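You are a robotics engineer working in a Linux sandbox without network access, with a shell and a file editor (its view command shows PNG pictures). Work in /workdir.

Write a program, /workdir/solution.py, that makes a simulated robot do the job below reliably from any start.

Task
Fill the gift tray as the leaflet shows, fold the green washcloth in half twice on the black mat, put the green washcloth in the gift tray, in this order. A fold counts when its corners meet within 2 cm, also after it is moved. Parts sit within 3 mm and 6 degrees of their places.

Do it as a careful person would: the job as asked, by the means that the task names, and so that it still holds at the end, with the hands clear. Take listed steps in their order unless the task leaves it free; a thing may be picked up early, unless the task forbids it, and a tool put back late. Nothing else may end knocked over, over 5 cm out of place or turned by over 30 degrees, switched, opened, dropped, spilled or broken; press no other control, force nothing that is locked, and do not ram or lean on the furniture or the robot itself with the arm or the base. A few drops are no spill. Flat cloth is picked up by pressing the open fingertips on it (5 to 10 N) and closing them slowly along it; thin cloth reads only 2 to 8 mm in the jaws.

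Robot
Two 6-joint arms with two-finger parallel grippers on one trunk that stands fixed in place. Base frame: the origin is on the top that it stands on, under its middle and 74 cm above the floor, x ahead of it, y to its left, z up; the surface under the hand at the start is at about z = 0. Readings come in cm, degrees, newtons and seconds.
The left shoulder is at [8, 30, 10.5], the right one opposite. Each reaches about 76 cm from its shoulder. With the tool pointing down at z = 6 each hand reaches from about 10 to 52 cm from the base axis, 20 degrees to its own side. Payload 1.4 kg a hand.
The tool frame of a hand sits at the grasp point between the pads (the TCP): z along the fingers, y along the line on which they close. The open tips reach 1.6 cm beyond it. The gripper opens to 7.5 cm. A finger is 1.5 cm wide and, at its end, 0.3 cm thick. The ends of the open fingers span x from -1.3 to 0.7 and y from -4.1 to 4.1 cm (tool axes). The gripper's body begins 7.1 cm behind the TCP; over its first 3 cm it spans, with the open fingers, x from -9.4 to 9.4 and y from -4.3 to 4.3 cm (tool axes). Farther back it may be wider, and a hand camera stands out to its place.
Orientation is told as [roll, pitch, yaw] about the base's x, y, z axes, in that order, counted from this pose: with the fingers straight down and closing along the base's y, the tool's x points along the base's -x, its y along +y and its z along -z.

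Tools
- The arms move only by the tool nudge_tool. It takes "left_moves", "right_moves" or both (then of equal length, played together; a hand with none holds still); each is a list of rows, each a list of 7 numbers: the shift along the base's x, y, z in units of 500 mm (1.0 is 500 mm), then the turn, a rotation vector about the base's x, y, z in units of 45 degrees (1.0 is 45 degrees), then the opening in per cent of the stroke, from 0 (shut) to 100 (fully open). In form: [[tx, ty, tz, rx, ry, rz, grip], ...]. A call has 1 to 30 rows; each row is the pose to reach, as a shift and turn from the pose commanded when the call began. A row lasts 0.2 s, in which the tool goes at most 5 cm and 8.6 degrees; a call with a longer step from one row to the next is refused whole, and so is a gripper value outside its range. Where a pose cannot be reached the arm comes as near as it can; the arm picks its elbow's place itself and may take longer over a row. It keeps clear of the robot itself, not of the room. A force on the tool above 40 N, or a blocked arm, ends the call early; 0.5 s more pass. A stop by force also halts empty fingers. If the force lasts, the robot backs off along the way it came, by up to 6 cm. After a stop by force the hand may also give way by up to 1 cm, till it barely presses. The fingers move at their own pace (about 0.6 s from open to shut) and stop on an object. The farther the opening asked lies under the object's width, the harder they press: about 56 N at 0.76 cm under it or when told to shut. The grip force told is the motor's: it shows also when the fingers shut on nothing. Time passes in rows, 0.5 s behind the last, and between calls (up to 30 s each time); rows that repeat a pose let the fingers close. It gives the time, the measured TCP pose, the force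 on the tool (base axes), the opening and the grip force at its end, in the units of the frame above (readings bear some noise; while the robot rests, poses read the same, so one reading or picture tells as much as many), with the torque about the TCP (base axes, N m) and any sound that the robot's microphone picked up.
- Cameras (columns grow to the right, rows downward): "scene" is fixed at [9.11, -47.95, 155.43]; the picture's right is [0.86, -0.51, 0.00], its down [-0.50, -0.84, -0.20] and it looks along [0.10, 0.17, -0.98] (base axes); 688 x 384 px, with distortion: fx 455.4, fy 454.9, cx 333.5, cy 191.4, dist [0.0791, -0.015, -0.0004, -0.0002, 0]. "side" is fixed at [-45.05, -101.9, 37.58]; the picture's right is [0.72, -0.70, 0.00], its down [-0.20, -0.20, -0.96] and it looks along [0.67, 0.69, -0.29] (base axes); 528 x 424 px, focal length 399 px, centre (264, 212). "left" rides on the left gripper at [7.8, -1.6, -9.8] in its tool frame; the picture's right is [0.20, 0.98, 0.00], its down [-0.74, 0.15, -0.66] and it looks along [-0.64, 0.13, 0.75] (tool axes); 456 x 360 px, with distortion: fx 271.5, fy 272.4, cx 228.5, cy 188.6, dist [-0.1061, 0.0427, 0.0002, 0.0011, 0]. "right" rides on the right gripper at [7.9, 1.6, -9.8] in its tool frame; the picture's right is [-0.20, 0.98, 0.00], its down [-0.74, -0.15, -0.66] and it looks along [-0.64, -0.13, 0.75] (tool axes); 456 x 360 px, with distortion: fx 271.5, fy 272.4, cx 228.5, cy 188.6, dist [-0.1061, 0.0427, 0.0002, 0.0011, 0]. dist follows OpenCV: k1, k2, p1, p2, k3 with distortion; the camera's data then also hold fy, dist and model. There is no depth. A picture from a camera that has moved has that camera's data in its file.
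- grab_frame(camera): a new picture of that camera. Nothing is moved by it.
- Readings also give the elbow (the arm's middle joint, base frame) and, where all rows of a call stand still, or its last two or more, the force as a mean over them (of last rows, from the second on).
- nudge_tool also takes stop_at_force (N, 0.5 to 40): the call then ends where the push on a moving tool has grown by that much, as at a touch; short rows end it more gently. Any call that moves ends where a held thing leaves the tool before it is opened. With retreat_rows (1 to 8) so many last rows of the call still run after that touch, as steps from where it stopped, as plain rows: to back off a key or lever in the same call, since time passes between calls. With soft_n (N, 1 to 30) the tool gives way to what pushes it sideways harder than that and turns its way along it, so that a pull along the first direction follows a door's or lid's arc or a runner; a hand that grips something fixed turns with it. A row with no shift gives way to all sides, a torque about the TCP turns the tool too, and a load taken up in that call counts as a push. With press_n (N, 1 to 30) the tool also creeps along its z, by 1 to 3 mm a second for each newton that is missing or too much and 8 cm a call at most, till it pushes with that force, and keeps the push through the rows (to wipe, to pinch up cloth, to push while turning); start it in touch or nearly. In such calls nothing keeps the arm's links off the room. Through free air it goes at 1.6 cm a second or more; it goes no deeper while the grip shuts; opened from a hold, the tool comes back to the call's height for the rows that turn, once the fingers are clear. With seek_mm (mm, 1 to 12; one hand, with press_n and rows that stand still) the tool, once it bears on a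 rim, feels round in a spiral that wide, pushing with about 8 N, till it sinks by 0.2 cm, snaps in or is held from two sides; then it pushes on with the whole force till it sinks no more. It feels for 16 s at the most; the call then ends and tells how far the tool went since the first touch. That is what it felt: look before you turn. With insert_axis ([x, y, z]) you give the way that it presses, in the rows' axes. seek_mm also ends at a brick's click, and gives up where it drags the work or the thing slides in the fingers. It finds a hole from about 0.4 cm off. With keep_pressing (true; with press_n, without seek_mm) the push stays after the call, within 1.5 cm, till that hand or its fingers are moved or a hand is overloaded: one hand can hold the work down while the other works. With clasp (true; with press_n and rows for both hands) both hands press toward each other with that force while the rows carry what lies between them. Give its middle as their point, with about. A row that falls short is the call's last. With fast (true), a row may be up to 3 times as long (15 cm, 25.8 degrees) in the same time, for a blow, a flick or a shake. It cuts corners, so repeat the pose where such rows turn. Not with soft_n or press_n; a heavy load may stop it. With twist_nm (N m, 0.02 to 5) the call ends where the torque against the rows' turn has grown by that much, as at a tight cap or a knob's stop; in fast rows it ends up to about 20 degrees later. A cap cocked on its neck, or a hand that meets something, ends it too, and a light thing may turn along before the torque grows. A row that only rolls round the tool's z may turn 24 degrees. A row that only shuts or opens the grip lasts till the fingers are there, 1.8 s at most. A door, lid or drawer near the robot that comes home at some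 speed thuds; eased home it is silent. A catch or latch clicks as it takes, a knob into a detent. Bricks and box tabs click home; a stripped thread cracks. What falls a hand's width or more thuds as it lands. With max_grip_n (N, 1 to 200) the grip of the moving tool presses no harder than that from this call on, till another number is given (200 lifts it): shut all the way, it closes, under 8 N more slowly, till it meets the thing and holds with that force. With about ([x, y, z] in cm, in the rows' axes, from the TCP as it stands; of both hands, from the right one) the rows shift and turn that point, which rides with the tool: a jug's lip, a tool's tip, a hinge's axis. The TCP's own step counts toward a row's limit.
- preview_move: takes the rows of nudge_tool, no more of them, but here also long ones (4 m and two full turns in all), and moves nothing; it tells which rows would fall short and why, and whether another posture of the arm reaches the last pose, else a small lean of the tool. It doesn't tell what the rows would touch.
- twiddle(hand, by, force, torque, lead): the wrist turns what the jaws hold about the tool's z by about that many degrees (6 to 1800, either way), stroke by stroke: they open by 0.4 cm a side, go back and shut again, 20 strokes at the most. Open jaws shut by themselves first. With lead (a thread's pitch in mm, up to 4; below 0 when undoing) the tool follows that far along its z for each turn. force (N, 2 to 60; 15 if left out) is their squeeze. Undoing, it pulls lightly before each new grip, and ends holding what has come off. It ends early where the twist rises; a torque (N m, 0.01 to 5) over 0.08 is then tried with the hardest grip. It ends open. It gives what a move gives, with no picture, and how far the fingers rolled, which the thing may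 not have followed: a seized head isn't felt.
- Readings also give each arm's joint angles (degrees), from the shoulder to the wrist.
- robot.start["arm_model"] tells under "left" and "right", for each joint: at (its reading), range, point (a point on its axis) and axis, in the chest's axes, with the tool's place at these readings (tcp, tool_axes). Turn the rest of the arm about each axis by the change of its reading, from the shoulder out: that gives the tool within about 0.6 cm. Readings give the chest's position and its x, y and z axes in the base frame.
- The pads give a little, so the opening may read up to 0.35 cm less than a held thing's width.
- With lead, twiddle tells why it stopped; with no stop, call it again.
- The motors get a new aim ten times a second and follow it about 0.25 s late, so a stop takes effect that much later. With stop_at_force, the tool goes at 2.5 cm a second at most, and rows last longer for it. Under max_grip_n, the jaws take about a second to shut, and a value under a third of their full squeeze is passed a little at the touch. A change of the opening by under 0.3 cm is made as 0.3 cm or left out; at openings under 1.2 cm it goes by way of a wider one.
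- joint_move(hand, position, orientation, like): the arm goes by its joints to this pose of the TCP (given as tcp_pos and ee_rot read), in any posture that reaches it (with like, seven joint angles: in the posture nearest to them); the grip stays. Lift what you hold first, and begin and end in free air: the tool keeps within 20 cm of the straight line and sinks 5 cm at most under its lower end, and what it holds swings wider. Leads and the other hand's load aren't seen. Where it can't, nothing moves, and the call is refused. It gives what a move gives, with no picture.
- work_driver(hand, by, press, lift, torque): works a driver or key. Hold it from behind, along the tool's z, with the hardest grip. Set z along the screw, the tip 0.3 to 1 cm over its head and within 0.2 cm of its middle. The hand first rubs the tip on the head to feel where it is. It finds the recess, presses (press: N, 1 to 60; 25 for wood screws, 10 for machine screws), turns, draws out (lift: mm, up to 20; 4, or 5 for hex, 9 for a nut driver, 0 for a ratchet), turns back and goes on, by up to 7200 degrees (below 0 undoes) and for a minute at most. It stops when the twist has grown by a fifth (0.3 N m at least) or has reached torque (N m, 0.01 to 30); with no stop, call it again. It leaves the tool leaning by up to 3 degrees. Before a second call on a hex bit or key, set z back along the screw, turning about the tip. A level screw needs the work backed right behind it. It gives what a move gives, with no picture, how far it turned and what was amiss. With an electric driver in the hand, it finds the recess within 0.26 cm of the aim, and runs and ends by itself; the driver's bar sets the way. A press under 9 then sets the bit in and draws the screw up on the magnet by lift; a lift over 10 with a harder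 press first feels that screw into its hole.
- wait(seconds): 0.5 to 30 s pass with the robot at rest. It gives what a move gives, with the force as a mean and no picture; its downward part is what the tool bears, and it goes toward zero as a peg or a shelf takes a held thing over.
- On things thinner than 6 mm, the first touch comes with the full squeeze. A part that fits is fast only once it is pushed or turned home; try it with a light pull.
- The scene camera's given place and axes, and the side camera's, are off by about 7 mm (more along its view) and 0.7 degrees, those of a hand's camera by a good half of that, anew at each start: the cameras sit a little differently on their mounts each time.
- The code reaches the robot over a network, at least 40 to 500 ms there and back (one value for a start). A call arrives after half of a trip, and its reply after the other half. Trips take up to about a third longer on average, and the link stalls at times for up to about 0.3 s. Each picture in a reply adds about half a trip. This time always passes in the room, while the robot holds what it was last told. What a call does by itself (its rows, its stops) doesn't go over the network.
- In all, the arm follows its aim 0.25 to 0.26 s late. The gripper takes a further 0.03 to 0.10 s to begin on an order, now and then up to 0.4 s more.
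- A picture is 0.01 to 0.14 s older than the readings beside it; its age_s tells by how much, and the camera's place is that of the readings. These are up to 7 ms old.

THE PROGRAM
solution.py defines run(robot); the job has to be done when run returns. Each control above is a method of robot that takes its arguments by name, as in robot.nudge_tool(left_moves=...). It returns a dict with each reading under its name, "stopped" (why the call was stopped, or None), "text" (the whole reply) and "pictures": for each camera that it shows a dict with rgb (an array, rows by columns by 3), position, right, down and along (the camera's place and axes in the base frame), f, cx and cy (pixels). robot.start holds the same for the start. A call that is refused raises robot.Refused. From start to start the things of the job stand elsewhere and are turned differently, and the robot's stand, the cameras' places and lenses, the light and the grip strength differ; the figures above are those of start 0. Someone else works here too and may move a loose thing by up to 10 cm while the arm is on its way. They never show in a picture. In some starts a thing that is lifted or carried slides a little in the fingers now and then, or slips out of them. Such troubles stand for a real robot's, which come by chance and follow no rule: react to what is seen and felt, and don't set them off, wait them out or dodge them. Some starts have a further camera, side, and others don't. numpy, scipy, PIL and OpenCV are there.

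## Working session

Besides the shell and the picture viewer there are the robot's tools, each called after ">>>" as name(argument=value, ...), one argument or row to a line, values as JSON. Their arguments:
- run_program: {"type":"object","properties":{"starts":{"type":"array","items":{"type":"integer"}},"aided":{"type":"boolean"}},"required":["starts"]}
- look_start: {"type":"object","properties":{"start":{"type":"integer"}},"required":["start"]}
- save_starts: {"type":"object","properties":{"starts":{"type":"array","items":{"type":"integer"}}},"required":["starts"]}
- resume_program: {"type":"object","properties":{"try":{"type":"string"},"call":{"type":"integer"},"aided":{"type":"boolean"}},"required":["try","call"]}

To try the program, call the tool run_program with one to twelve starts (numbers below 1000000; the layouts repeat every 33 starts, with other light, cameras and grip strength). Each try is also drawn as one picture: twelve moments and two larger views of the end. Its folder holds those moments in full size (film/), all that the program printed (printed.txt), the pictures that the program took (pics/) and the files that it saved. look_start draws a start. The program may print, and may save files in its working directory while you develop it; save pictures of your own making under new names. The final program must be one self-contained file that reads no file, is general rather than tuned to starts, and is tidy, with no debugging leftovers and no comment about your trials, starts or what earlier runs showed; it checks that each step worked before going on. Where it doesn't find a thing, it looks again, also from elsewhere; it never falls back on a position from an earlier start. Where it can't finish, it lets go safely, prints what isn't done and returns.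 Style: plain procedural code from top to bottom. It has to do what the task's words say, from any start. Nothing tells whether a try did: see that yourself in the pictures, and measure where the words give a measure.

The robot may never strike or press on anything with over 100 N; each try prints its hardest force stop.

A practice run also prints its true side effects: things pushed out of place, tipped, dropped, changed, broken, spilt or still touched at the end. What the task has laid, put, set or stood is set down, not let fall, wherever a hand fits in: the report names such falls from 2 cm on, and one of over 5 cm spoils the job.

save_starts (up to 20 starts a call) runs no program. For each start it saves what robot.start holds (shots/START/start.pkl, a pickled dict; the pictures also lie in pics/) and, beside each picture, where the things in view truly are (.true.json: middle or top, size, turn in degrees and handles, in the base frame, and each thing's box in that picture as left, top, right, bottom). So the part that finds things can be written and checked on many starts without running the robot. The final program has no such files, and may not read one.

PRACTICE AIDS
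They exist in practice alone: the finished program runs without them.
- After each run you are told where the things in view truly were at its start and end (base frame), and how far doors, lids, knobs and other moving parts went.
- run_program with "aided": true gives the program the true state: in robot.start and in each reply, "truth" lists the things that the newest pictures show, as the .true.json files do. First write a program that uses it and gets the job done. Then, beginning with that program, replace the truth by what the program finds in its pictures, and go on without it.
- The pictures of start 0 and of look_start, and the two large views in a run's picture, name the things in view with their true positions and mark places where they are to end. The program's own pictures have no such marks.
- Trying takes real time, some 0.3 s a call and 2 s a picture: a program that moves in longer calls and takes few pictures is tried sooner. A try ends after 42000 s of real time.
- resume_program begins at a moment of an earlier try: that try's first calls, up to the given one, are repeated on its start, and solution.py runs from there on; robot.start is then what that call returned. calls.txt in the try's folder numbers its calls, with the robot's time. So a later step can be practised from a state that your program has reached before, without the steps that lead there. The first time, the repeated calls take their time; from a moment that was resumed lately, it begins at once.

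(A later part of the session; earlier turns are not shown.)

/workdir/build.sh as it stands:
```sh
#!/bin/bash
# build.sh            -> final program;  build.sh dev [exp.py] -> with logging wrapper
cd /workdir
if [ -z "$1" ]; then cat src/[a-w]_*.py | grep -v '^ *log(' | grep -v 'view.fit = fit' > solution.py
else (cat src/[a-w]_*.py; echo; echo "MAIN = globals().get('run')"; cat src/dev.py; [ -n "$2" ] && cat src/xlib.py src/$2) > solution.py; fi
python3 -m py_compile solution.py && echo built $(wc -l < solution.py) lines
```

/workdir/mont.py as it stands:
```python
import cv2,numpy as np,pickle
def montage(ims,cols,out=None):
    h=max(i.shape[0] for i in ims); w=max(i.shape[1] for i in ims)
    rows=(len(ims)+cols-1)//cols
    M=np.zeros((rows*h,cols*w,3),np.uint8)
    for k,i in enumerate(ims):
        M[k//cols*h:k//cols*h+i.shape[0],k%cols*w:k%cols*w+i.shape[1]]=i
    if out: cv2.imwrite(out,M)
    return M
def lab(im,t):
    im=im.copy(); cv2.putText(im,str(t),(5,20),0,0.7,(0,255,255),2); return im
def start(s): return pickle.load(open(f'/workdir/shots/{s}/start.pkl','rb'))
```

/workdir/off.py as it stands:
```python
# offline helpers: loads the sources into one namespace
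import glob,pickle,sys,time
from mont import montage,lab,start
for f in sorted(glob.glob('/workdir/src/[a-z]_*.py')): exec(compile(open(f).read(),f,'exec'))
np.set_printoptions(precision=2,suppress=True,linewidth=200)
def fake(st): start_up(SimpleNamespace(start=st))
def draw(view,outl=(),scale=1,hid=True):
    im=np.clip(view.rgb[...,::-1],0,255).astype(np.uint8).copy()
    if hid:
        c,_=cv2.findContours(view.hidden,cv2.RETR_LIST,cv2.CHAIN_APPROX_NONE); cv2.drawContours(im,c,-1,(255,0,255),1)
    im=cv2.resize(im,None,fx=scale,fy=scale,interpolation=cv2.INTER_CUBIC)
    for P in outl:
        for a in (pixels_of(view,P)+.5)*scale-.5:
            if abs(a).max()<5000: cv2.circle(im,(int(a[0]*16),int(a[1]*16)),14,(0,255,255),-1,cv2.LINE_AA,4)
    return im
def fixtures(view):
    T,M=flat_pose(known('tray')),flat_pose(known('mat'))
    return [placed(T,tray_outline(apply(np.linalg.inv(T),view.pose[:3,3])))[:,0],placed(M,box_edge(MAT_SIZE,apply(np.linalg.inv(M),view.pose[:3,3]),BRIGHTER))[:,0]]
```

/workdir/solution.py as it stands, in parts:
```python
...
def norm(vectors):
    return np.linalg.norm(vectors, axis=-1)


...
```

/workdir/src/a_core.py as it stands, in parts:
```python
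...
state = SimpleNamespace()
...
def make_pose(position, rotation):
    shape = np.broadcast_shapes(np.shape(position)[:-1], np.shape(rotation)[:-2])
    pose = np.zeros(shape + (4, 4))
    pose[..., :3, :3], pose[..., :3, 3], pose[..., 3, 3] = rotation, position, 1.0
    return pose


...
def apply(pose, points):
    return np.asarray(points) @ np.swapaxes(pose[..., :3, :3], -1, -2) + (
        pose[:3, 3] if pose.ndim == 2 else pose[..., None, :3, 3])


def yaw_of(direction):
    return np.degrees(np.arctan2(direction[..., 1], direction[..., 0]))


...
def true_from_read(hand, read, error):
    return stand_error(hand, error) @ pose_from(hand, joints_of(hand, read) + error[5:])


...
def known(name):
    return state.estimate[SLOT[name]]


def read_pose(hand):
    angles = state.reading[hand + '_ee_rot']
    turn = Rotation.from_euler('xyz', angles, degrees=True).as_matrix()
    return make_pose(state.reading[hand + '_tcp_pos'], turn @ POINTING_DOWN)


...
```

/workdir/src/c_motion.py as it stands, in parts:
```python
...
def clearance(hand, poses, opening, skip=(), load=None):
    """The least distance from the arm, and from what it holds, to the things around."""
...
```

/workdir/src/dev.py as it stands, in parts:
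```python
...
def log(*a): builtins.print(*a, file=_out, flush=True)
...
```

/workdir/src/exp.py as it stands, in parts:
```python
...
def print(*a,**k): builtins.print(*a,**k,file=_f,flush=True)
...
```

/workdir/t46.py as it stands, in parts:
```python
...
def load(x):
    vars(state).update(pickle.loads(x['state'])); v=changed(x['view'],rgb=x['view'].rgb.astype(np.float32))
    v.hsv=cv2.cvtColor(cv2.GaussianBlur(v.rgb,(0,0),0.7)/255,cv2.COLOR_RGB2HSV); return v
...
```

>>> run_program(
  starts=[408,2021,2049,2081,2028,2097,2026,2034,2057,2055,2047,2073],
  aided=true,
)

```text
start 408: the program ran to its end; ended at 428 s after 298 calls; force stops 0; side effects: none; picture: runs/036_start408/film.png
truly, at the start (base frame, cm): votive glass middle [33.2, -68.7, 1.8], turned 73.0 degrees; pink votive candle middle [35.1, -57.0, 3.4], turned 92.0 degrees; votive glass middle [9.2, -55.7, 1.8], turned -161.0 degrees; cream votive candle middle [10.8, -66.2, 3.4], turned -68.0 degrees; votive glass middle [52.0, -59.1, 1.8], turned -170.0 degrees; purple votive candle middle [57.1, -51.0, 3.4], turned -74.0 degrees; votive glass middle [43.8, -52.1, 1.8], turned 131.0 degrees; blue votive candle middle [18.9, -55.1, 3.4], turned 35.0 degrees; green washcloth middle [29.9, 1.4, 0.6], its own corners [[14.9, 15.6, 0.6], [15.6, -12.5, 0.6], [44.0, -12.3, 0.6], [43.3, 15.8, 0.6]], 100% lying open; black mat top [29.8, 1.5, 0.3], turned -90.0 degrees; gift tray top [28.8, -28.4, 0.6], turned -90.0 degrees; probe thermometer middle [9.4, -80.0, 0.9], turned 0.0 degrees; jar lid middle [12.2, -88.8, 8.4], turned -150.0 degrees; candle jar middle [12.2, -88.8, 4.5], turned -150.0 degrees; copper tray middle [9.5, -89.5, 0.7], turned -88.0 degrees;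 plastic beaker middle [4.9, -90.0, 3.5], turned -58.0 degrees
truly, at the end (base frame, cm): votive glass middle [25.8, -42.3, 3.4], turned 127.0 degrees; pink votive candle middle [19.9, -42.2, 5.5], turned 133.0 degrees; votive glass middle [31.8, -42.4, 3.4], turned -80.0 degrees; cream votive candle middle [25.8, -42.4, 5.5], turned 13.0 degrees; votive glass middle [19.9, -42.3, 3.4], turned -143.0 degrees; purple votive candle middle [31.7, -42.4, 5.5], turned -132.0 degrees; votive glass middle [37.8, -42.5, 3.4], turned 162.0 degrees; blue votive candle middle [37.8, -42.5, 5.5], turned 99.0 degrees; green washcloth middle [29.1, -27.2, 2.1], its own corners [[23.8, -34.1, 3.7], [23.4, -34.0, 0.9], [23.2, -35.0, 1.1], [23.7, -34.7, 1.8]], 26% lying open; black mat top [29.8, 1.5, 0.3], turned -90.0 degrees; gift tray top [28.9, -28.5, 0.6], turned -90.0 degrees; probe thermometer middle [9.4, -80.0, 0.9], turned 0.0 degrees; jar lid middle [12.2, -88.8, 8.4], turned -150.0 degrees; candle jar middle [12.2, -88.8, 4.5], turned -150.0 degrees; copper tray middle [9.5, -89.5, 0.7], turned -88.0 degrees; gift tray middle [28.8, -32.1, 1.4], turned -90.0 degrees
truly, parts that move: unit button slides from 0 (shut) to 1 (open) mm: -0 at the start, -0 to -0 on the way, -0 at the end; hold button slides from 0 (shut) to 1 (open) mm: -0 at the start, -0 to -0 on the way, -0 at the end; power button slides from 0 (shut) to 1 (open) mm: -0 at the start, -0 to -0 on the way, -0 at the end
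Done: the tray is filled and the folded washcloth lies in it.

start 2021: the program ran to its end; ended at 433 s after 246 calls; force stops 0; side effects: none; picture: runs/036_start2021/film.png
truly, at the start (base frame, cm): votive glass middle [23.3, -69.3, 1.8], turned -24.0 degrees; pink votive candle middle [9.8, -55.6, 3.4], turned 87.0 degrees; votive glass middle [25.9, -51.5, 1.8], turned 64.0 degrees; cream votive candle middle [0.4, -43.3, 3.4], turned 121.0 degrees; votive glass middle [1.1, -61.5, 1.8], turned 84.0 degrees; purple votive candle middle [34.1, -51.8, 3.4], turned 17.0 degrees; votive glass middle [48.1, -71.1, 1.8], turned 167.0 degrees; blue votive candle middle [41.9, -56.6, 3.4], turned -45.0 degrees; green washcloth middle [29.9, 1.4, 0.6], its own corners [[14.9, 15.6, 0.6], [15.6, -12.5, 0.6], [44.0, -12.3, 0.6], [43.3, 15.8, 0.6]], 100% lying open; black mat top [29.8, 1.5, 0.3], turned -90.0 degrees; gift tray top [28.8, -28.4, 0.6], turned -90.0 degrees; probe thermometer middle [9.4, -80.0, 0.9], turned 0.0 degrees; jar lid middle [12.2, -88.8, 8.4], turned -150.0 degrees; candle jar middle [12.2, -88.8, 4.5], turned -150.0 degrees; gift tray middle [28.8, -32.0, 1.4], turned -90.0 degrees; copper tray middle [9.5, -89.5, 0.7], turned -88.0 degrees
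truly, at the end (base frame, cm): votive glass middle [37.8, -42.3, 3.4], turned 38.0 degrees; pink votive candle middle [19.8, -42.3, 5.5], turned 169.0 degrees; votive glass middle [25.8, -42.3, 3.4], turned 77.0 degrees; cream votive candle middle [25.9, -42.2, 5.5], turned -101.0 degrees; votive glass middle [31.7, -42.3, 3.4], turned -177.0 degrees; purple votive candle middle [31.6, -42.3, 5.5], turned 56.0 degrees; votive glass middle [19.7, -42.2, 3.4], turned -163.0 degrees; blue votive candle middle [37.7, -42.3, 5.5], turned -8.0 degrees; green washcloth middle [29.1, -27.0, 2.0], its own corners [[23.7, -33.9, 3.2], [24.0, -34.3, 0.9], [24.0, -35.2, 1.3], [23.8, -34.6, 2.1]], 26% lying open; black mat top [29.8, 1.5, 0.3], turned -90.0 degrees; gift tray top [28.8, -28.4, 0.6], turned -90.0 degrees; probe thermometer middle [9.4, -80.0, 0.9], turned 0.0 degrees; jar lid middle [12.2, -88.8, 8.4], turned -150.0 degrees; candle jar middle [12.2, -88.8, 4.5], turned -150.0 degrees; gift tray middle [28.8, -32.0, 1.4], turned -90.0 degrees; copper tray middle [9.5, -89.5, 0.7], turned -88.0 degrees
truly, parts that move: unit button slides from 0 (shut) to 1 (open) mm: -0 at the start, -0 to -0 on the way, -0 at the end; hold button slides from 0 (shut) to 1 (open) mm: -0 at the start, -0 to -0 on the way, -0 at the end; power button slides from 0 (shut) to 1 (open) mm: -0 at the start, -0 to -0 on the way, -0 at the end
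Done: the tray is filled and the folded washcloth lies in it.

start 2049: the program ran to its end; ended at 401 s after 248 calls; force stops 0; side effects: none; picture: runs/036_start2049/film.png
truly, at the start (base frame, cm): votive glass middle [23.8, -60.1, 1.8], turned -84.0 degrees; pink votive candle middle [26.3, -72.8, 3.4], turned 73.0 degrees; votive glass middle [16.4, -54.8, 1.8], turned -17.0 degrees; cream votive candle middle [4.7, -43.8, 3.4], turned -159.0 degrees; votive glass middle [38.2, -68.9, 1.8], turned -93.0 degrees; purple votive candle middle [31.1, -50.9, 3.4], turned 126.0 degrees; votive glass middle [59.6, -54.2, 1.8], turned -100.0 degrees; blue votive candle middle [13.4, -63.0, 3.4], turned 2.0 degrees; green washcloth middle [29.9, 1.4, 0.6], its own corners [[14.9, 15.6, 0.6], [15.6, -12.5, 0.6], [44.0, -12.3, 0.6], [43.3, 15.8, 0.6]], 100% lying open; black mat top [29.8, 1.5, 0.3], turned -90.0 degrees; gift tray top [28.8, -28.4, 0.6], turned -90.0 degrees; gift tray middle [28.8, -32.0, 1.4], turned -90.0 degrees; leaflet middle [56.7, -25.0, 13.3], turned -90.0 degrees; candle lid middle [72.8, -39.0, 8.2], turned 110.0 degrees; finished candle middle [72.8, -39.0, 4.3], turned 110.0 degrees; waxed wick middle [72.0, -55.9, 6.5], turned 90.0 degrees
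truly, at the end (base frame, cm): votive glass middle [37.8, -42.3, 3.4], turned -25.0 degrees; pink votive candle middle [19.8, -42.3, 5.5], turned 137.0 degrees; votive glass middle [31.9, -42.4, 3.4], turned 67.0 degrees; cream votive candle middle [25.8, -42.3, 5.5], turned -32.0 degrees; votive glass middle [25.7, -42.3, 3.4], turned -43.0 degrees; purple votive candle middle [31.9, -42.3, 5.5], turned 163.0 degrees; votive glass middle [19.8, -42.3, 3.4], turned -102.0 degrees; blue votive candle middle [37.7, -42.3, 5.5], turned 80.0 degrees; green washcloth middle [28.8, -27.5, 2.0], its own corners [[23.3, -34.2, 3.1], [23.8, -35.2, 0.9], [23.4, -35.2, 1.7], [24.1, -35.7, 1.8]], 26% lying open; black mat top [29.8, 1.5, 0.3], turned -90.0 degrees; gift tray top [28.8, -28.4, 0.6], turned -90.0 degrees; gift tray middle [28.8, -32.0, 1.4], turned -90.0 degrees; leaflet middle [56.7, -25.0, 13.3], turned -90.0 degrees; candle lid middle [72.8, -39.0, 8.2], turned 110.0 degrees; finished candle middle [72.8, -39.0, 4.3], turned 110.0 degrees; waxed wick middle [72.0, -55.9, 6.5], turned 90.0 degrees
truly, parts that move: unit button slides from 0 (shut) to 1 (open) mm: -0 at the start, -0 to -0 on the way, -0 at the end; hold button slides from 0 (shut) to 1 (open) mm: -0 at the start, -0 to -0 on the way, -0 at the end; power button slides from 0 (shut) to 1 (open) mm: -0 at the start, -0 to -0 on the way, -0 at the end
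Done: the tray is filled and the folded washcloth lies in it.

start 2081: the program ran to its end; ended at 405 s after 252 calls; force stops 0; side effects: none; picture: runs/036_start2081/film.png
truly, at the start (base frame, cm): votive glass middle [9.1, -58.2, 1.8], turned 98.0 degrees; pink votive candle middle [1.6, -66.6, 3.4], turned 9.0 degrees; votive glass middle [25.5, -62.6, 1.8], turned -44.0 degrees; cream votive candle middle [17.4, -52.9, 3.4], turned 138.0 degrees; votive glass middle [48.6, -56.4, 1.8], turned -52.0 degrees; purple votive candle middle [42.6, -66.8, 3.4], turned -61.0 degrees; votive glass middle [38.4, -51.4, 1.8], turned 173.0 degrees; blue votive candle middle [29.7, -54.4, 3.4], turned 44.0 degrees; green washcloth middle [29.9, 1.4, 0.6], its own corners [[14.9, 15.6, 0.6], [15.6, -12.5, 0.6], [44.0, -12.3, 0.6], [43.3, 15.8, 0.6]], 100% lying open; black mat top [29.8, 1.5, 0.3], turned -90.0 degrees; gift tray top [28.8, -28.4, 0.6], turned -90.0 degrees; probe thermometer middle [9.4, -80.0, 0.9], turned 0.0 degrees; jar lid middle [12.2, -88.8, 8.4], turned -150.0 degrees; candle jar middle [12.2, -88.8, 4.5], turned -150.0 degrees; copper tray middle [9.5, -89.5, 0.7], turned -88.0 degrees; plastic beaker middle [4.9, -90.0, 3.5], turned -58.0 degrees
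truly, at the end (base frame, cm): votive glass middle [25.7, -42.4, 3.4], turned -178.0 degrees; pink votive candle middle [19.8, -42.5, 5.5], turned 102.0 degrees; votive glass middle [31.8, -42.4, 3.4], turned 15.0 degrees; cream votive candle middle [25.7, -42.4, 5.5], turned -159.0 degrees; votive glass middle [19.9, -42.6, 3.4], turned -19.0 degrees; purple votive candle middle [31.7, -42.4, 5.5], turned -12.0 degrees; votive glass middle [37.8, -42.3, 3.4], turned -152.0 degrees; blue votive candle middle [37.7, -42.3, 5.5], turned 90.0 degrees; green washcloth middle [28.8, -27.5, 2.0], its own corners [[23.5, -34.6, 3.5], [23.6, -34.8, 0.9], [23.3, -35.2, 1.4], [24.0, -35.3, 1.9]], 27% lying open; black mat top [29.8, 1.5, 0.3], turned -90.0 degrees; gift tray top [28.7, -28.5, 0.6], turned -89.0 degrees; probe thermometer middle [9.4, -80.0, 0.9], turned 0.0 degrees; jar lid middle [12.2, -88.8, 8.4], turned -150.0 degrees; candle jar middle [12.2, -88.8, 4.5], turned -150.0 degrees; copper tray middle [9.5, -89.5, 0.7], turned -88.0 degrees; gift tray middle [28.7, -32.1, 1.4], turned -89.0 degrees
truly, parts that move: unit button slides from 0 (shut) to 1 (open) mm: -0 at the start, -0 to -0 on the way, -0 at the end; hold button slides from 0 (shut) to 1 (open) mm: -0 at the start, -0 to -0 on the way, -0 at the end; power button slides from 0 (shut) to 1 (open) mm: -0 at the start, -0 to -0 on the way, -0 at the end
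Done: the tray is filled and the folded washcloth lies in it.

start 2028: the program ran to its end; ended at 359 s after 230 calls; force stops 0; side effects: none; picture: runs/036_start2028/film.png
truly, at the start (base frame, cm): votive glass middle [5.2, -51.2, 1.8], turned -110.0 degrees; pink votive candle middle [14.6, -66.6, 3.4], turned -71.0 degrees; votive glass middle [25.5, -71.1, 1.8], turned -21.0 degrees; cream votive candle middle [26.3, -60.2, 3.4], turned -26.0 degrees; votive glass middle [31.2, -52.8, 1.8], turned -174.0 degrees; purple votive candle middle [35.2, -70.6, 3.4], turned 126.0 degrees; votive glass middle [48.1, -53.2, 1.8], turned 24.0 degrees; blue votive candle middle [4.1, -43.0, 3.4], turned -138.0 degrees; green washcloth middle [29.9, 1.4, 0.6], its own corners [[14.9, 15.6, 0.6], [15.6, -12.5, 0.6], [44.0, -12.3, 0.6], [43.3, 15.8, 0.6]], 100% lying open; black mat top [29.8, 1.5, 0.3], turned -90.0 degrees; gift tray top [28.8, -28.4, 0.6], turned -90.0 degrees; gift tray middle [28.8, -32.0, 1.4], turned -90.0 degrees; leaflet middle [56.7, -25.0, 13.3], turned -90.0 degrees; candle lid middle [72.8, -39.0, 8.2], turned 110.0 degrees; finished candle middle [72.8, -39.0, 4.3], turned 110.0 degrees; waxed wick middle [72.0, -55.9, 6.5], turned 90.0 degrees
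truly, at the end (base frame, cm): votive glass middle [31.8, -42.6, 3.4], turned -20.0 degrees; pink votive candle middle [19.7, -42.6, 5.5], turned 7.0 degrees; votive glass middle [25.7, -42.5, 3.4], turned 45.0 degrees; cream votive candle middle [25.7, -42.5, 5.5], turned 31.0 degrees; votive glass middle [37.7, -42.3, 3.4], turned -130.0 degrees; purple votive candle middle [31.8, -42.7, 5.5], turned 160.0 degrees; votive glass middle [19.8, -42.6, 3.4], turned 53.0 degrees; blue votive candle middle [37.7, -42.3, 5.5], turned -13.0 degrees; green washcloth middle [28.6, -27.4, 2.0], its own corners [[23.5, -34.0, 3.3], [23.5, -34.9, 0.9], [23.1, -35.0, 1.6], [23.7, -35.6, 1.8]], 26% lying open; black mat top [29.8, 1.5, 0.3], turned -90.0 degrees; gift tray top [28.6, -28.6, 0.6], turned -89.0 degrees; gift tray middle [28.7, -32.2, 1.4], turned -89.0 degrees; leaflet middle [56.8, -25.0, 13.3], turned -90.0 degrees; candle lid middle [72.8, -39.0, 8.2], turned 110.0 degrees; finished candle middle [72.8, -39.0, 4.3], turned 110.0 degrees; waxed wick middle [72.0, -55.9, 6.5], turned 90.0 degrees
truly, parts that move: unit button slides from 0 (shut) to 1 (open) mm: -0 at the start, -0 to -0 on the way, -0 at the end; hold button slides from 0 (shut) to 1 (open) mm: -0 at the start, -0 to -0 on the way, -0 at the end; power button slides from 0 (shut) to 1 (open) mm: -0 at the start, -0 to -0 on the way, -0 at the end
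Done: the tray is filled and the folded washcloth lies in it.

start 2097: the program ran to its end; ended at 371 s after 242 calls; force stops 0; side effects: none; picture: runs/036_start2097/film.png
truly, at the start (base frame, cm): votive glass middle [47.1, -56.2, 1.8], turned -99.0 degrees; pink votive candle middle [32.6, -68.6, 3.4], turned 132.0 degrees; votive glass middle [25.3, -57.5, 1.8], turned 62.0 degrees; cream votive candle middle [4.3, -61.6, 3.4], turned -149.0 degrees; votive glass middle [44.0, -72.8, 1.8], turned -12.0 degrees; purple votive candle middle [37.5, -60.1, 3.4], turned 118.0 degrees; votive glass middle [18.5, -66.0, 1.8], turned 51.0 degrees; blue votive candle middle [14.5, -55.2, 3.4], turned 77.0 degrees; green washcloth middle [29.9, 1.4, 0.6], its own corners [[14.9, 15.6, 0.6], [15.6, -12.5, 0.6], [44.0, -12.3, 0.6], [43.3, 15.8, 0.6]], 100% lying open; black mat top [29.8, 1.5, 0.3], turned -90.0 degrees; gift tray top [28.8, -28.4, 0.6], turned -90.0 degrees; probe thermometer middle [9.4, -80.0, 0.9], turned 0.0 degrees; jar lid middle [12.2, -88.8, 8.4], turned -150.0 degrees; candle jar middle [12.2, -88.8, 4.5], turned -150.0 degrees; plastic beaker middle [4.9, -90.0, 3.5], turned -58.0 degrees; copper tray middle [9.5, -89.5, 0.7], turned -88.0 degrees
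truly, at the end (base frame, cm): votive glass middle [25.9, -42.3, 3.4], turned -66.0 degrees; pink votive candle middle [19.8, -42.3, 5.5], turned -171.0 degrees; votive glass middle [31.9, -42.2, 3.4], turned 117.0 degrees; cream votive candle middle [25.8, -42.3, 5.5], turned -56.0 degrees; votive glass middle [19.8, -42.3, 3.4], turned 56.0 degrees; purple votive candle middle [31.9, -42.2, 5.5], turned 162.0 degrees; votive glass middle [37.8, -42.3, 3.4], turned 121.0 degrees; blue votive candle middle [37.7, -42.2, 5.5], turned 148.0 degrees; green washcloth middle [28.8, -27.1, 2.0], its own corners [[23.8, -34.3, 3.5], [24.1, -34.8, 0.9], [23.8, -35.1, 1.5], [24.7, -35.3, 1.8]], 26% lying open; black mat top [29.8, 1.5, 0.3], turned -90.0 degrees; gift tray top [28.8, -28.4, 0.6], turned -90.0 degrees; probe thermometer middle [9.4, -80.0, 0.9], turned 0.0 degrees; unit button middle [0.8, -79.5, 1.8], slid to -0.0 (shut 0.0, open 0.1); jar lid middle [12.2, -88.8, 8.4], turned -150.0 degrees; candle jar middle [12.2, -88.8, 4.5], turned -150.0 degrees; plastic beaker middle [4.9, -90.0, 3.5], turned -58.0 degrees
truly, parts that move: unit button slides from 0 (shut) to 1 (open) mm: -0 at the start, -0 to -0 on the way, -0 at the end; hold button slides from 0 (shut) to 1 (open) mm: -0 at the start, -0 to -0 on the way, -0 at the end; power button slides from 0 (shut) to 1 (open) mm: -0 at the start, -0 to -0 on the way, -0 at the end
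Done: the tray is filled and the folded washcloth lies in it.

start 2026: the program ran to its end; ended at 378 s after 243 calls; force stops 0; side effects: none; picture: runs/036_start2026/film.png
truly, at the start (base frame, cm): votive glass middle [11.4, -13.8, 1.8], turned 115.0 degrees; pink votive candle middle [21.2, -30.0, 3.4], turned 126.0 degrees; votive glass middle [27.4, -20.6, 1.8], turned 86.0 degrees; cream votive candle middle [40.4, -20.9, 3.4], turned -73.0 degrees; votive glass middle [54.9, -22.4, 1.8], turned 16.0 degrees; purple votive candle middle [33.2, -41.9, 3.4], turned 178.0 degrees; votive glass middle [31.2, -30.9, 1.8], turned 52.0 degrees; blue votive candle middle [22.0, -37.7, 3.4], turned 178.0 degrees; green washcloth middle [29.9, 31.4, 0.6], its own corners [[14.9, 45.6, 0.6], [15.6, 17.5, 0.6], [44.0, 17.7, 0.6], [43.3, 45.8, 0.6]], 100% lying open; black mat top [29.8, 31.5, 0.3], turned -90.0 degrees; gift tray top [28.8, 1.6, 0.6], turned -90.0 degrees; leaflet middle [56.3, 6.6, 13.3], turned -91.0 degrees; gift tray middle [28.8, -2.0, 1.4], turned -90.0 degrees; waxed wick middle [72.0, -30.7, 6.5], turned 90.0 degrees; waxed wick middle [72.0, -25.9, 6.5], turned 90.0 degrees; waxed wick middle [72.0, -35.5, 6.5], turned 90.0 degrees
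truly, at the end (base frame, cm): votive glass middle [31.8, -12.4, 3.4], turned 41.0 degrees; pink votive candle middle [19.8, -12.4, 5.5], turned 141.0 degrees; votive glass middle [19.8, -12.3, 3.4], turned 12.0 degrees; cream votive candle middle [25.8, -12.4, 5.5], turned -88.0 degrees; votive glass middle [25.8, -12.3, 3.4], turned 6.0 degrees; purple votive candle middle [31.7, -12.4, 5.5], turned -159.0 degrees; votive glass middle [37.8, -12.3, 3.4], turned 56.0 degrees; blue votive candle middle [37.8, -12.2, 5.5], turned -149.0 degrees; green washcloth middle [29.4, 3.2, 2.0], its own corners [[23.8, -3.9, 3.0], [23.9, -4.2, 0.9], [23.6, -4.3, 1.5], [24.0, -4.4, 2.1]], 26% lying open; black mat top [29.8, 31.5, 0.3], turned -90.0 degrees; gift tray top [28.8, 1.6, 0.6], turned -90.0 degrees; gift tray middle [28.8, -2.0, 1.4], turned -90.0 degrees; leaflet middle [56.3, 6.6, 13.3], turned -91.0 degrees; waxed wick middle [72.0, -30.7, 6.5], turned 90.0 degrees; waxed wick middle [72.0, -25.9, 6.5], turned 90.0 degrees; waxed wick middle [72.0, -35.5, 6.5], turned 90.0 degrees
truly, parts that move: power button slides from 0 (shut) to 1 (open) mm: -0 at the start, -0 to -0 on the way, -0 at the end; unit button slides from 0 (shut) to 1 (open) mm: -0 at the start, -0 to -0 on the way, -0 at the end; hold button slides from 0 (shut) to 1 (open) mm: -0 at the start, -0 to -0 on the way, -0 at the end
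Done: the tray is filled and the folded washcloth lies in it.

start 2034: the program ran to its end; ended at 415 s after 244 calls; force stops 0; side effects: none; picture: runs/036_start2034/film.png
truly, at the start (base frame, cm): votive glass middle [25.8, -53.8, 1.8], turned 122.0 degrees; pink votive candle middle [13.2, -52.1, 3.4], turned -4.0 degrees; votive glass middle [0.0, -56.9, 1.8], turned -127.0 degrees; cream votive candle middle [10.6, -71.2, 3.4], turned -54.0 degrees; votive glass middle [20.6, -69.5, 1.8], turned -76.0 degrees; purple votive candle middle [50.7, -55.3, 3.4], turned -120.0 degrees; votive glass middle [15.5, -60.7, 1.8], turned -93.0 degrees; blue votive candle middle [47.5, -68.8, 3.4], turned -4.0 degrees; green washcloth middle [29.9, 1.4, 0.6], its own corners [[14.9, 15.6, 0.6], [15.6, -12.5, 0.6], [44.0, -12.3, 0.6], [43.3, 15.8, 0.6]], 100% lying open; black mat top [29.8, 1.5, 0.3], turned -90.0 degrees; gift tray top [28.8, -28.4, 0.6], turned -90.0 degrees; gift tray middle [28.8, -32.0, 1.4], turned -90.0 degrees; leaflet middle [56.7, -25.0, 13.3], turned -90.0 degrees; candle lid middle [72.8, -39.0, 8.2], turned 110.0 degrees; finished candle middle [72.8, -39.0, 4.3], turned 110.0 degrees; hot plate plug middle [76.2, 23.0, 6.2], turned 90.0 degrees
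truly, at the end (base frame, cm): votive glass middle [31.8, -42.4, 3.4], turned 172.0 degrees; pink votive candle middle [19.9, -42.3, 5.5], turned 69.0 degrees; votive glass middle [19.8, -42.3, 3.4], turned -23.0 degrees; cream votive candle middle [25.9, -42.4, 5.5], turned 22.0 degrees; votive glass middle [37.8, -42.4, 3.4], turned -6.0 degrees; purple votive candle middle [31.7, -42.4, 5.5], turned -91.0 degrees; votive glass middle [25.8, -42.5, 3.4], turned -23.0 degrees; blue votive candle middle [37.8, -42.5, 5.5], turned 30.0 degrees; green washcloth middle [29.2, -27.2, 2.1], its own corners [[24.0, -34.1, 3.5], [23.6, -33.9, 0.9], [23.1, -34.6, 1.3], [23.8, -34.5, 2.2]], 26% lying open; black mat top [29.8, 1.5, 0.3], turned -90.0 degrees; gift tray top [28.8, -28.5, 0.6], turned -90.0 degrees; gift tray middle [28.8, -32.1, 1.4], turned -90.0 degrees; leaflet middle [56.7, -25.0, 13.3], turned -90.0 degrees; candle lid middle [72.8, -39.0, 8.2], turned 110.0 degrees; finished candle middle [72.8, -39.0, 4.3], turned 110.0 degrees; hot plate plug middle [76.2, 23.0, 6.2], turned 90.0 degrees
truly, parts that move: unit button slides from 0 (shut) to 1 (open) mm: -0 at the start, -0 to -0 on the way, -0 at the end; hold button slides from 0 (shut) to 1 (open) mm: -0 at the start, -0 to -0 on the way, -0 at the end; power button slides from 0 (shut) to 1 (open) mm: -0 at the start, -0 to -0 on the way, -0 at the end
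Done: the tray is filled and the folded washcloth lies in it.

start 2057: the program ran to its end; ended at 442 s after 235 calls; force stops 0; side effects: none; picture: runs/036_start2057/film.png
truly, at the start (base frame, cm): votive glass middle [45.0, -70.2, 1.8], turned -4.0 degrees; pink votive candle middle [39.4, -58.7, 3.4], turned -59.0 degrees; votive glass middle [5.5, -47.8, 1.8], turned -130.0 degrees; cream votive candle middle [37.5, -51.3, 3.4], turned 83.0 degrees; votive glass middle [15.1, -52.8, 1.8], turned -149.0 degrees; purple votive candle middle [30.7, -61.0, 3.4], turned 167.0 degrees; votive glass middle [28.1, -71.2, 1.8], turned -75.0 degrees; blue votive candle middle [11.9, -64.5, 3.4], turned 26.0 degrees; green washcloth middle [30.2, 0.7, 0.6], its own corners [[14.9, 14.6, 0.6], [16.2, -13.5, 0.6], [44.6, -12.7, 0.6], [43.3, 15.4, 0.6]], 100% lying open; black mat top [29.8, 1.5, 0.3], turned -90.0 degrees; gift tray top [28.8, -28.4, 0.6], turned -90.0 degrees; probe thermometer middle [9.4, -80.0, 0.9], turned 0.0 degrees; jar lid middle [12.2, -88.8, 8.4], turned -150.0 degrees; candle jar middle [12.2, -88.8, 4.5], turned -150.0 degrees; gift tray middle [28.8, -32.0, 1.4], turned -90.0 degrees; copper tray middle [9.5, -89.5, 0.7], turned -88.0 degrees
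truly, at the end (base frame, cm): votive glass middle [19.9, -42.3, 3.4], turned 19.0 degrees; pink votive candle middle [20.0, -42.2, 5.5], turned -17.0 degrees; votive glass middle [31.7, -42.3, 3.4], turned -35.0 degrees; cream votive candle middle [25.9, -42.3, 5.5], turned 124.0 degrees; votive glass middle [37.8, -42.3, 3.4], turned -77.0 degrees; purple votive candle middle [31.8, -42.2, 5.5], turned -140.0 degrees; votive glass middle [25.7, -42.3, 3.4], turned -11.0 degrees; blue votive candle middle [37.8, -42.2, 5.5], turned 108.0 degrees; green washcloth middle [29.0, -27.1, 2.0], its own corners [[24.0, -33.9, 3.4], [23.8, -34.6, 0.9], [23.4, -34.6, 1.5], [24.6, -35.2, 1.8]], 26% lying open; black mat top [29.8, 1.5, 0.3], turned -90.0 degrees; gift tray top [28.8, -28.4, 0.6], turned -90.0 degrees; probe thermometer middle [9.4, -80.0, 0.9], turned 0.0 degrees; jar lid middle [12.2, -88.8, 8.4], turned -150.0 degrees; candle jar middle [12.2, -88.8, 4.5], turned -150.0 degrees; gift tray middle [28.8, -32.0, 1.4], turned -90.0 degrees; copper tray middle [9.5, -89.5, 0.7], turned -88.0 degrees
truly, parts that move: unit button slides from 0 (shut) to 1 (open) mm: -0 at the start, -0 to -0 on the way, -0 at the end; hold button slides from 0 (shut) to 1 (open) mm: -0 at the start, -0 to -0 on the way, -0 at the end
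Done: the tray is filled and the folded washcloth lies in it.

start 2055: the program ran to its end; ended at 419 s after 259 calls; force stops 0; side effects: none; picture: runs/036_start2055/film.png
truly, at the start (base frame, cm): votive glass middle [5.9, -63.2, 1.8], turned -97.0 degrees; pink votive candle middle [30.2, -59.1, 3.4], turned -178.0 degrees; votive glass middle [33.0, -66.5, 1.8], turned -140.0 degrees; cream votive candle middle [4.7, -43.1, 3.4], turned -55.0 degrees; votive glass middle [2.0, -52.2, 1.8], turned 96.0 degrees; purple votive candle middle [40.8, -68.4, 3.4], turned -91.0 degrees; votive glass middle [45.3, -53.0, 1.8], turned 72.0 degrees; blue votive candle middle [17.1, -56.5, 3.4], turned 179.0 degrees; green washcloth middle [29.9, 1.4, 0.6], its own corners [[14.9, 15.6, 0.6], [15.6, -12.5, 0.6], [44.0, -12.3, 0.6], [43.3, 15.8, 0.6]], 100% lying open; black mat top [29.8, 1.5, 0.3], turned -90.0 degrees; gift tray top [28.8, -28.4, 0.6], turned -90.0 degrees; gift tray middle [28.8, -32.0, 1.4], turned -90.0 degrees; leaflet middle [56.7, -25.0, 13.3], turned -90.0 degrees; candle lid middle [72.8, -39.0, 8.2], turned 110.0 degrees; finished candle middle [72.8, -39.0, 4.3], turned 110.0 degrees; hot plate plug middle [76.2, 23.0, 6.2], turned 90.0 degrees
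truly, at the end (base frame, cm): votive glass middle [37.8, -42.3, 3.4], turned -7.0 degrees; pink votive candle middle [19.8, -42.3, 5.5], turned -128.0 degrees; votive glass middle [19.8, -42.2, 3.4], turned -116.0 degrees; cream votive candle middle [25.8, -42.2, 5.5], turned 66.0 degrees; votive glass middle [31.8, -42.3, 3.4], turned -165.0 degrees; purple votive candle middle [31.8, -42.2, 5.5], turned -43.0 degrees; votive glass middle [25.8, -42.3, 3.4], turned 102.0 degrees; blue votive candle middle [37.7, -42.2, 5.5], turned -134.0 degrees; green washcloth middle [29.2, -27.3, 2.0], its own corners [[23.9, -34.3, 3.5], [24.0, -34.6, 0.9], [23.6, -35.3, 1.3], [24.4, -35.3, 1.8]], 26% lying open; black mat top [29.8, 1.5, 0.3], turned -90.0 degrees; gift tray top [28.8, -28.4, 0.6], turned -90.0 degrees; gift tray middle [28.8, -32.0, 1.4], turned -90.0 degrees; leaflet middle [56.9, -25.0, 13.3], turned -90.0 degrees; candle lid middle [72.8, -39.0, 8.2], turned 110.0 degrees; finished candle middle [72.8, -39.0, 4.3], turned 110.0 degrees; hot plate plug middle [76.2, 23.0, 6.2], turned 90.0 degrees
truly, parts that move: unit button slides from 0 (shut) to 1 (open) mm: -0 at the start, -0 to -0 on the way, -0 at the end; hold button slides from 0 (shut) to 1 (open) mm: -0 at the start, -0 to -0 on the way, -0 at the end; power button slides from 0 (shut) to 1 (open) mm: -0 at the start, -0 to -0 on the way, -0 at the end
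Done: the tray is filled and the folded washcloth lies in it.

start 2047: the program ran to its end; ended at 429 s after 268 calls; force stops 0; side effects: none; picture: runs/036_start2047/film.png
truly, at the start (base frame, cm): votive glass middle [18.6, -61.1, 1.8], turned -178.0 degrees; pink votive candle middle [31.1, -53.9, 3.4], turned 78.0 degrees; votive glass middle [23.5, -53.9, 1.8], turned -2.0 degrees; cream votive candle middle [37.6, -67.9, 3.4], turned 59.0 degrees; votive glass middle [4.7, -63.2, 1.8], turned 134.0 degrees; purple votive candle middle [21.5, -70.1, 3.4], turned 135.0 degrees; votive glass middle [49.9, -67.6, 1.8], turned 126.0 degrees; blue votive candle middle [44.4, -54.1, 3.4], turned 150.0 degrees; green washcloth middle [29.9, 1.4, 0.6], its own corners [[14.9, 15.6, 0.6], [15.6, -12.5, 0.6], [44.0, -12.3, 0.6], [43.3, 15.8, 0.6]], 100% lying open; black mat top [29.8, 1.5, 0.3], turned -90.0 degrees; gift tray top [28.8, -28.4, 0.6], turned -90.0 degrees; probe thermometer middle [9.4, -80.0, 0.9], turned 0.0 degrees; jar lid middle [12.2, -88.8, 8.4], turned -150.0 degrees; candle jar middle [12.2, -88.8, 4.5], turned -150.0 degrees; copper tray middle [9.5, -89.5, 0.7], turned -88.0 degrees; plastic beaker middle [4.9, -90.0, 3.5], turned -58.0 degrees
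truly, at the end (base frame, cm): votive glass middle [37.8, -42.2, 3.4], turned -110.0 degrees; pink votive candle middle [19.8, -42.3, 5.5], turned 121.0 degrees; votive glass middle [25.8, -42.4, 3.4], turned 4.0 degrees; cream votive candle middle [25.8, -42.3, 5.5], turned 89.0 degrees; votive glass middle [31.7, -42.3, 3.4], turned -133.0 degrees; purple votive candle middle [31.7, -42.3, 5.5], turned -150.0 degrees; votive glass middle [19.8, -42.3, 3.4], turned 149.0 degrees; blue votive candle middle [37.8, -42.3, 5.5], turned -178.0 degrees; green washcloth middle [28.9, -27.8, 2.0], its own corners [[23.5, -34.5, 3.5], [23.5, -35.2, 0.9], [23.0, -35.0, 1.6], [24.3, -35.8, 1.7]], 26% lying open; black mat top [29.8, 1.5, 0.3], turned -90.0 degrees; gift tray top [28.8, -28.4, 0.6], turned -90.0 degrees; probe thermometer middle [9.4, -80.0, 0.9], turned 0.0 degrees; jar lid middle [12.2, -88.8, 8.4], turned -150.0 degrees; candle jar middle [12.2, -88.8, 4.5], turned -150.0 degrees; gift tray middle [28.8, -32.0, 1.4], turned -90.0 degrees; copper tray middle [9.5, -89.5, 0.7], turned -88.0 degrees
truly, parts that move: unit button slides from 0 (shut) to 1 (open) mm: -0 at the start, -0 to -0 on the way, -0 at the end; hold button slides from 0 (shut) to 1 (open) mm: -0 at the start, -0 to -0 on the way, -0 at the end; power button slides from 0 (shut) to 1 (open) mm: -0 at the start, -0 to -0 on the way, -0 at the end
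Done: the tray is filled and the folded washcloth lies in it.

start 2073: the program ran to its end; ended at 524 s after 269 calls; force stops 0; side effects: none; picture: runs/036_start2073/film.png
truly, at the start (base frame, cm): votive glass middle [37.2, -66.7, 1.8], turned -118.0 degrees; pink votive candle middle [39.4, -55.2, 3.4], turned -24.0 degrees; votive glass middle [7.3, -65.7, 1.8], turned -45.0 degrees; cream votive candle middle [32.2, -51.5, 3.4], turned -145.0 degrees; votive glass middle [14.0, -56.3, 1.8], turned -57.0 degrees; purple votive candle middle [23.1, -56.1, 3.4], turned 66.0 degrees; votive glass middle [28.8, -68.6, 1.8], turned -114.0 degrees; blue votive candle middle [46.8, -50.1, 3.4], turned 132.0 degrees; green washcloth middle [29.9, 1.4, 0.6], its own corners [[14.9, 15.6, 0.6], [15.6, -12.5, 0.6], [44.0, -12.3, 0.6], [43.3, 15.8, 0.6]], 100% lying open; black mat top [29.8, 1.5, 0.3], turned -90.0 degrees; gift tray top [28.8, -28.4, 0.6], turned -90.0 degrees; probe thermometer middle [9.4, -80.0, 0.9], turned 0.0 degrees; jar lid middle [12.2, -88.8, 8.4], turned -150.0 degrees; candle jar middle [12.2, -88.8, 4.5], turned -150.0 degrees; plastic beaker middle [4.9, -90.0, 3.5], turned -58.0 degrees; copper tray middle [9.5, -89.5, 0.7], turned -88.0 degrees
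truly, at the end (base frame, cm): votive glass middle [25.7, -42.3, 3.4], turned -71.0 degrees; pink votive candle middle [19.8, -42.3, 5.5], turned 11.0 degrees; votive glass middle [19.8, -42.2, 3.4], turned 113.0 degrees; cream votive candle middle [25.8, -42.3, 5.5], turned -107.0 degrees; votive glass middle [31.7, -42.3, 3.4], turned 15.0 degrees; purple votive candle middle [31.8, -42.3, 5.5], turned 122.0 degrees; votive glass middle [37.8, -42.2, 3.4], turned -55.0 degrees; blue votive candle middle [37.8, -42.2, 5.5], turned 158.0 degrees; green washcloth middle [29.1, -27.6, 1.8], its own corners [[23.6, -34.2, 3.7], [23.2, -34.8, 0.9], [22.6, -34.6, 1.6], [24.2, -35.4, 1.6]], 27% lying open; black mat top [29.8, 1.5, 0.3], turned -90.0 degrees; gift tray top [28.8, -28.4, 0.6], turned -90.0 degrees; probe thermometer middle [9.4, -80.0, 0.9], turned 0.0 degrees; unit button middle [0.8, -79.5, 1.8], slid to -0.0 (shut 0.0, open 0.1); jar lid middle [12.2, -88.8, 8.4], turned -150.0 degrees; candle jar middle [12.2, -88.8, 4.5], turned -150.0 degrees; plastic beaker middle [4.9, -90.0, 3.5], turned -58.0 degrees
truly, parts that move: unit button slides from 0 (shut) to 1 (open) mm: -0 at the start, -0 to -0 on the way, -0 at the end; hold button slides from 0 (shut) to 1 (open) mm: -0 at the start, -0 to -0 on the way, -0 at the end; power button slides from 0 (shut) to 1 (open) mm: -0 at the start, -0 to -0 on the way, -0 at the end; dial turns from 0 (shut) to 355 (open) degrees: 0 at the start, 0 to 0 on the way, 0 at the end
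Done: the tray is filled and the folded washcloth lies in it.
```

```bash
cd /workdir; ./build.sh; cmp solution.py final_v3.py && echo same; rm -rf src_bak_v3; cp -r src src_bak_v3; ls runs | sed 's/_start.*//' | uniq -c | tail -8; cat > t90.py <<'E'
import pickle,glob,numpy as np,sys
for d in sorted(glob.glob(f'runs/{sys.argv[1]}_start*')):
    L=pickle.load(open(d+'/log.pkl','rb')); tr=[]; c=None
    for e in L:
        for t in (e.get('truth') or []):
            if t['name']=='leaflet':
                p=tuple(t['centre'][:2])+(t['yaw'],)
                if not tr or tr[-1][1]!=p: tr.append((e['n'],p,e['who'].split('<')[-1]))
            if t['name']=='green washcloth': c=np.array(t['own_corners'])
    print(d[9:],'spread %.1f'%np.linalg.norm(c[:,None,:2]-c[:,:2],axis=2).max(),tr)
E
python3 t90.py 036
```

```text
built 2100 lines
same
     12 024
     12 025
     12 026
     12 027
     12 028
     12 029
     12 030
     12 036
start2021 spread 1.3 [(2, (56.7, -25.0, -90.0), 'fill_tray')]
start2026 spread 0.5 [(2, (56.3, 6.6, -91.0), 'fill_tray')]
start2028 spread 1.6 [(2, (56.7, -25.0, -90.0), 'fill_tray'), (28, (56.8, -25.0, -90.0), 'fill_tray')]
start2034 spread 1.0 [(2, (56.7, -25.0, -90.0), 'fill_tray')]
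start2047 spread 1.5 [(2, (56.7, -25.0, -90.0), 'fill_tray')]
start2049 spread 1.7 [(2, (56.7, -25.0, -90.0), 'fill_tray')]
start2055 spread 1.1 [(2, (56.7, -25.0, -90.0), 'fill_tray'), (28, (56.8, -25.0, -90.0), 'fill_tray'), (30, (56.9, -25.0, -90.0), 'fill_tray')]
start2057 spread 1.4 [(2, (56.7, -25.0, -90.0), 'fill_tray')]
start2073 spread 1.8 [(2, (56.7, -23.9, -90.0), 'fill_tray'), (26, (56.8, -23.9, -90.0), 'fill_tray')]
start2081 spread 0.9 [(2, (56.7, -25.0, -90.0), 'fill_tray')]
start2097 spread 1.3 [(2, (56.7, -25.0, -90.0), 'fill_tray')]
start408 spread 1.1 [(2, (56.7, -25.0, -90.0), 'fill_tray')]
```

```bash
cd /workdir; for s in 2028 2055 2073; do echo == $s; grep -E '^#(2[1-9]|3[01]) ' runs/036_start$s/out.txt | cut -c1-200; done; cat > t91.py <<'E'
from off import *
import copy
for s in sys.argv[2:]:
    L=pickle.load(open(f'runs/{sys.argv[1]}_start{s}/log.pkl','rb')); last=None
    e=[e for e in L if e['kind']=='pic' and e['n']>20][0]; vars(state).update(copy.deepcopy(e['state']))
    print(s,'leaflet est foot',state.leaflet[:3,3],'mid',apply(state.leaflet,[16,0,0]),'yaw %.1f'%yaw_of(state.leaflet[:3,0]),'tray',known('tray'))
    prev=None
    for e in L:
        if e['kind']=='pic' and e['n']<40: vars(state).update(copy.deepcopy(e['state']))
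        if e['kind']=='move' and 8<e['n']<40 and prev is not None and 'right_moves' in e['args']:
            state.reading=prev; p0=read_pose('right'); rows=np.array(e['args']['right_moves'])
            P=make_pose(p0[:3,3]+rows[:,:3]*50,Rotation.from_rotvec(rows[:,3:6]*45,degrees=True).as_matrix()@p0[:3,:3])
            P=true_from_read('right',P,known('right'))
            keep=state.parts; state.parts=[]
            c=clearance('right',P,7.5,('tray','left foot','right foot')); state.parts=keep
            if c.min()<3.5: print('  ',e['n'],'min %.1f at row %d/%d'%(c.min(),c.argmin(),len(c)),P[c.argmin(),:3,3],'lean %.0f'%np.degrees(np.arcsin(-P[c.argmin(),2,0])))
        if e['kind']=='move': prev=e['r']
E
python3 t91.py 036 2028 2055 2073 2049 2034
```

```text
== 2028
#21 t=31.2 12r 12s  | r [3.47, -48.65, 13.19] [0.0, 12.9, -37.8] F[0.4, -1.1, 1.0] g7.5  
#22 pic right look_from<search<fill_tray
#23 t=34.8 8r 8s  | r [8.49, -48.52, 13.08] [-0.9, 9.0, -81.2] F[0.5, 1.8, -0.4] g7.5  
#24 pic right look_from<search<fill_tray
#25 t=37.5 5r 5s  | r [16.02, -45.97, 13.17] [-0.6, 8.9, -58.3] F[-4.6, 4.3, -3.3] g7.5  
#26 pic right look_from<search<fill_tray
#27 t=42.5 19r 15s  | r [49.94, -44.4, 13.69] [-0.4, -14.2, -17.8] F[0.9, -1.1, 1.8] g7.5  
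#28 pic right look_from<search<fill_tray
#29 t=49.1 14r 25s  | r [30.97, -52.99, 7.48] [-0.7, -3.6, -41.9] F[2.7, -2.1, 2.0] g6.49  
#30 pic right close_in<take<seat
#31 t=51.6 5r 8s  | r [31.13, -52.98, 3.63] [-1.0, -4.6, -41.9] F[0.7, -1.7, 2.1] g6.49  
== 2055
#21 t=35.5 14r 10s  | r [4.57, -48.75, 12.99] [1.4, 12.9, -28.7] F[-0.1, -0.7, 0.9] g7.5  
#22 pic right look_from<search<fill_tray
#23 t=39.5 10r 8s  | r [9.26, -48.65, 13.22] [-0.7, 9.0, -83.8] F[0.2, 1.2, -0.6] g7.5  
#24 pic right look_from<search<fill_tray
#25 t=42.5 5r 9s  | r [16.63, -45.95, 13.25] [0.1, 9.0, -60.5] F[-1.4, -0.9, -1.5] g7.5  
#26 pic right look_from<search<fill_tray
#27 t=49.1 19r 20s  | r [50.24, -44.54, 13.52] [1.4, -13.9, -20.4] F[0.8, 0.5, 1.9] g7.5  
#28 pic right look_from<search<fill_tray
#29 t=52.2 10r 10s  | r [44.36, -55.55, 12.35] [0.6, -12.7, -35.9] F[-2.7, 2.1, -0.9] g7.5  
#30 pic right look_from<search<fill_tray
#31 t=59.1 15r 16s  | r [6.6, -63.47, 7.66] [0.1, -3.4, -92.2] F[1.2, -3.5, 1.8] g6.5  
== 2073
#21 t=40.5 5r 6s  | r [7.42, -49.13, 13.11] [0.7, 8.3, -75.0] F[-2.3, 3.3, -3.8] g7.49  
#22 pic right look_from<search<fill_tray
#23 t=43.7 5r 8s  | r [15.15, -46.6, 12.9] [0.8, 8.6, -51.1] F[0.8, -0.1, 0.1] g7.49  
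#24 pic right look_from<search<fill_tray
#25 t=50.1 19r 18s  | r [49.24, -44.93, 13.68] [-2.2, -13.6, -10.5] F[-0.4, -0.9, 1.6] g7.49  
#26 pic right look_from<search<fill_tray
#27 t=57.9 17r 25s  | r [27.69, -69.35, 7.79] [-1.0, -5.2, -52.4] F[-0.2, 1.0, 0.4] g6.5  
#28 pic right close_in<take<seat
#29 t=61.5 6r 8s  | r [27.83, -69.2, 3.43] [-1.0, -5.4, -52.3] F[0.7, -0.8, 0.3] g6.5  
#30 t=62.5 1r 3s  | r [28.06, -69.14, 3.55] [-1.1, -5.5, -52.4] F[-1.0, 0.9, -1.8] g6.5  
#31 t=63.5 1r 3s  | r [27.98, -69.19, 3.92] [-1.1, -6.1, -52.6] F[2.2, -3.6, -0.6] g6.5  
2028 leaflet est foot [ 48.24 -24.79   0.  ] mid [ 56.96 -24.75  13.42] yaw 0.2 tray [ 28.86 -31.94   0.  ]
   27 min 1.2 at row 17/19 [ 49.74 -44.22  13.02] lean 14
   29 min 1.9 at row 0/14 [ 50.02 -44.27  13.88] lean 16
2055 leaflet est foot [ 48.2  -24.64   0.  ] mid [ 56.91 -24.74  13.42] yaw -0.6 tray [ 28.72 -31.81  -0.  ]
   27 min 1.2 at row 17/19 [ 49.76 -44.22  13.02] lean 15
   29 min 2.2 at row 0/10 [ 50.04 -44.32  14.5 ] lean 18
2073 leaflet est foot [ 48.51 -23.39   0.  ] mid [ 57.22 -23.41  13.42] yaw -0.1 tray [ 29.17 -31.76  -0.  ]
   25 min 1.0 at row 17/19 [ 49.75 -44.26  13.01] lean 12
   27 min 1.7 at row 0/17 [ 49.73 -44.36  13.88] lean 13
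2049 leaflet est foot [ 48.26 -23.99   0.  ] mid [ 56.97 -23.98  13.42] yaw 0.1 tray [ 28.81 -31.22   0.01]
   25 min 1.2 at row 17/19 [ 49.72 -44.23  13.03] lean 14
   27 min 2.3 at row 0/10 [ 49.75 -44.1   14.5 ] lean 15
2034 leaflet est foot [ 48.1  -24.36   0.  ] mid [ 56.81 -24.44  13.42] yaw -0.5 tray [ 28.53 -31.62   0.  ]
```

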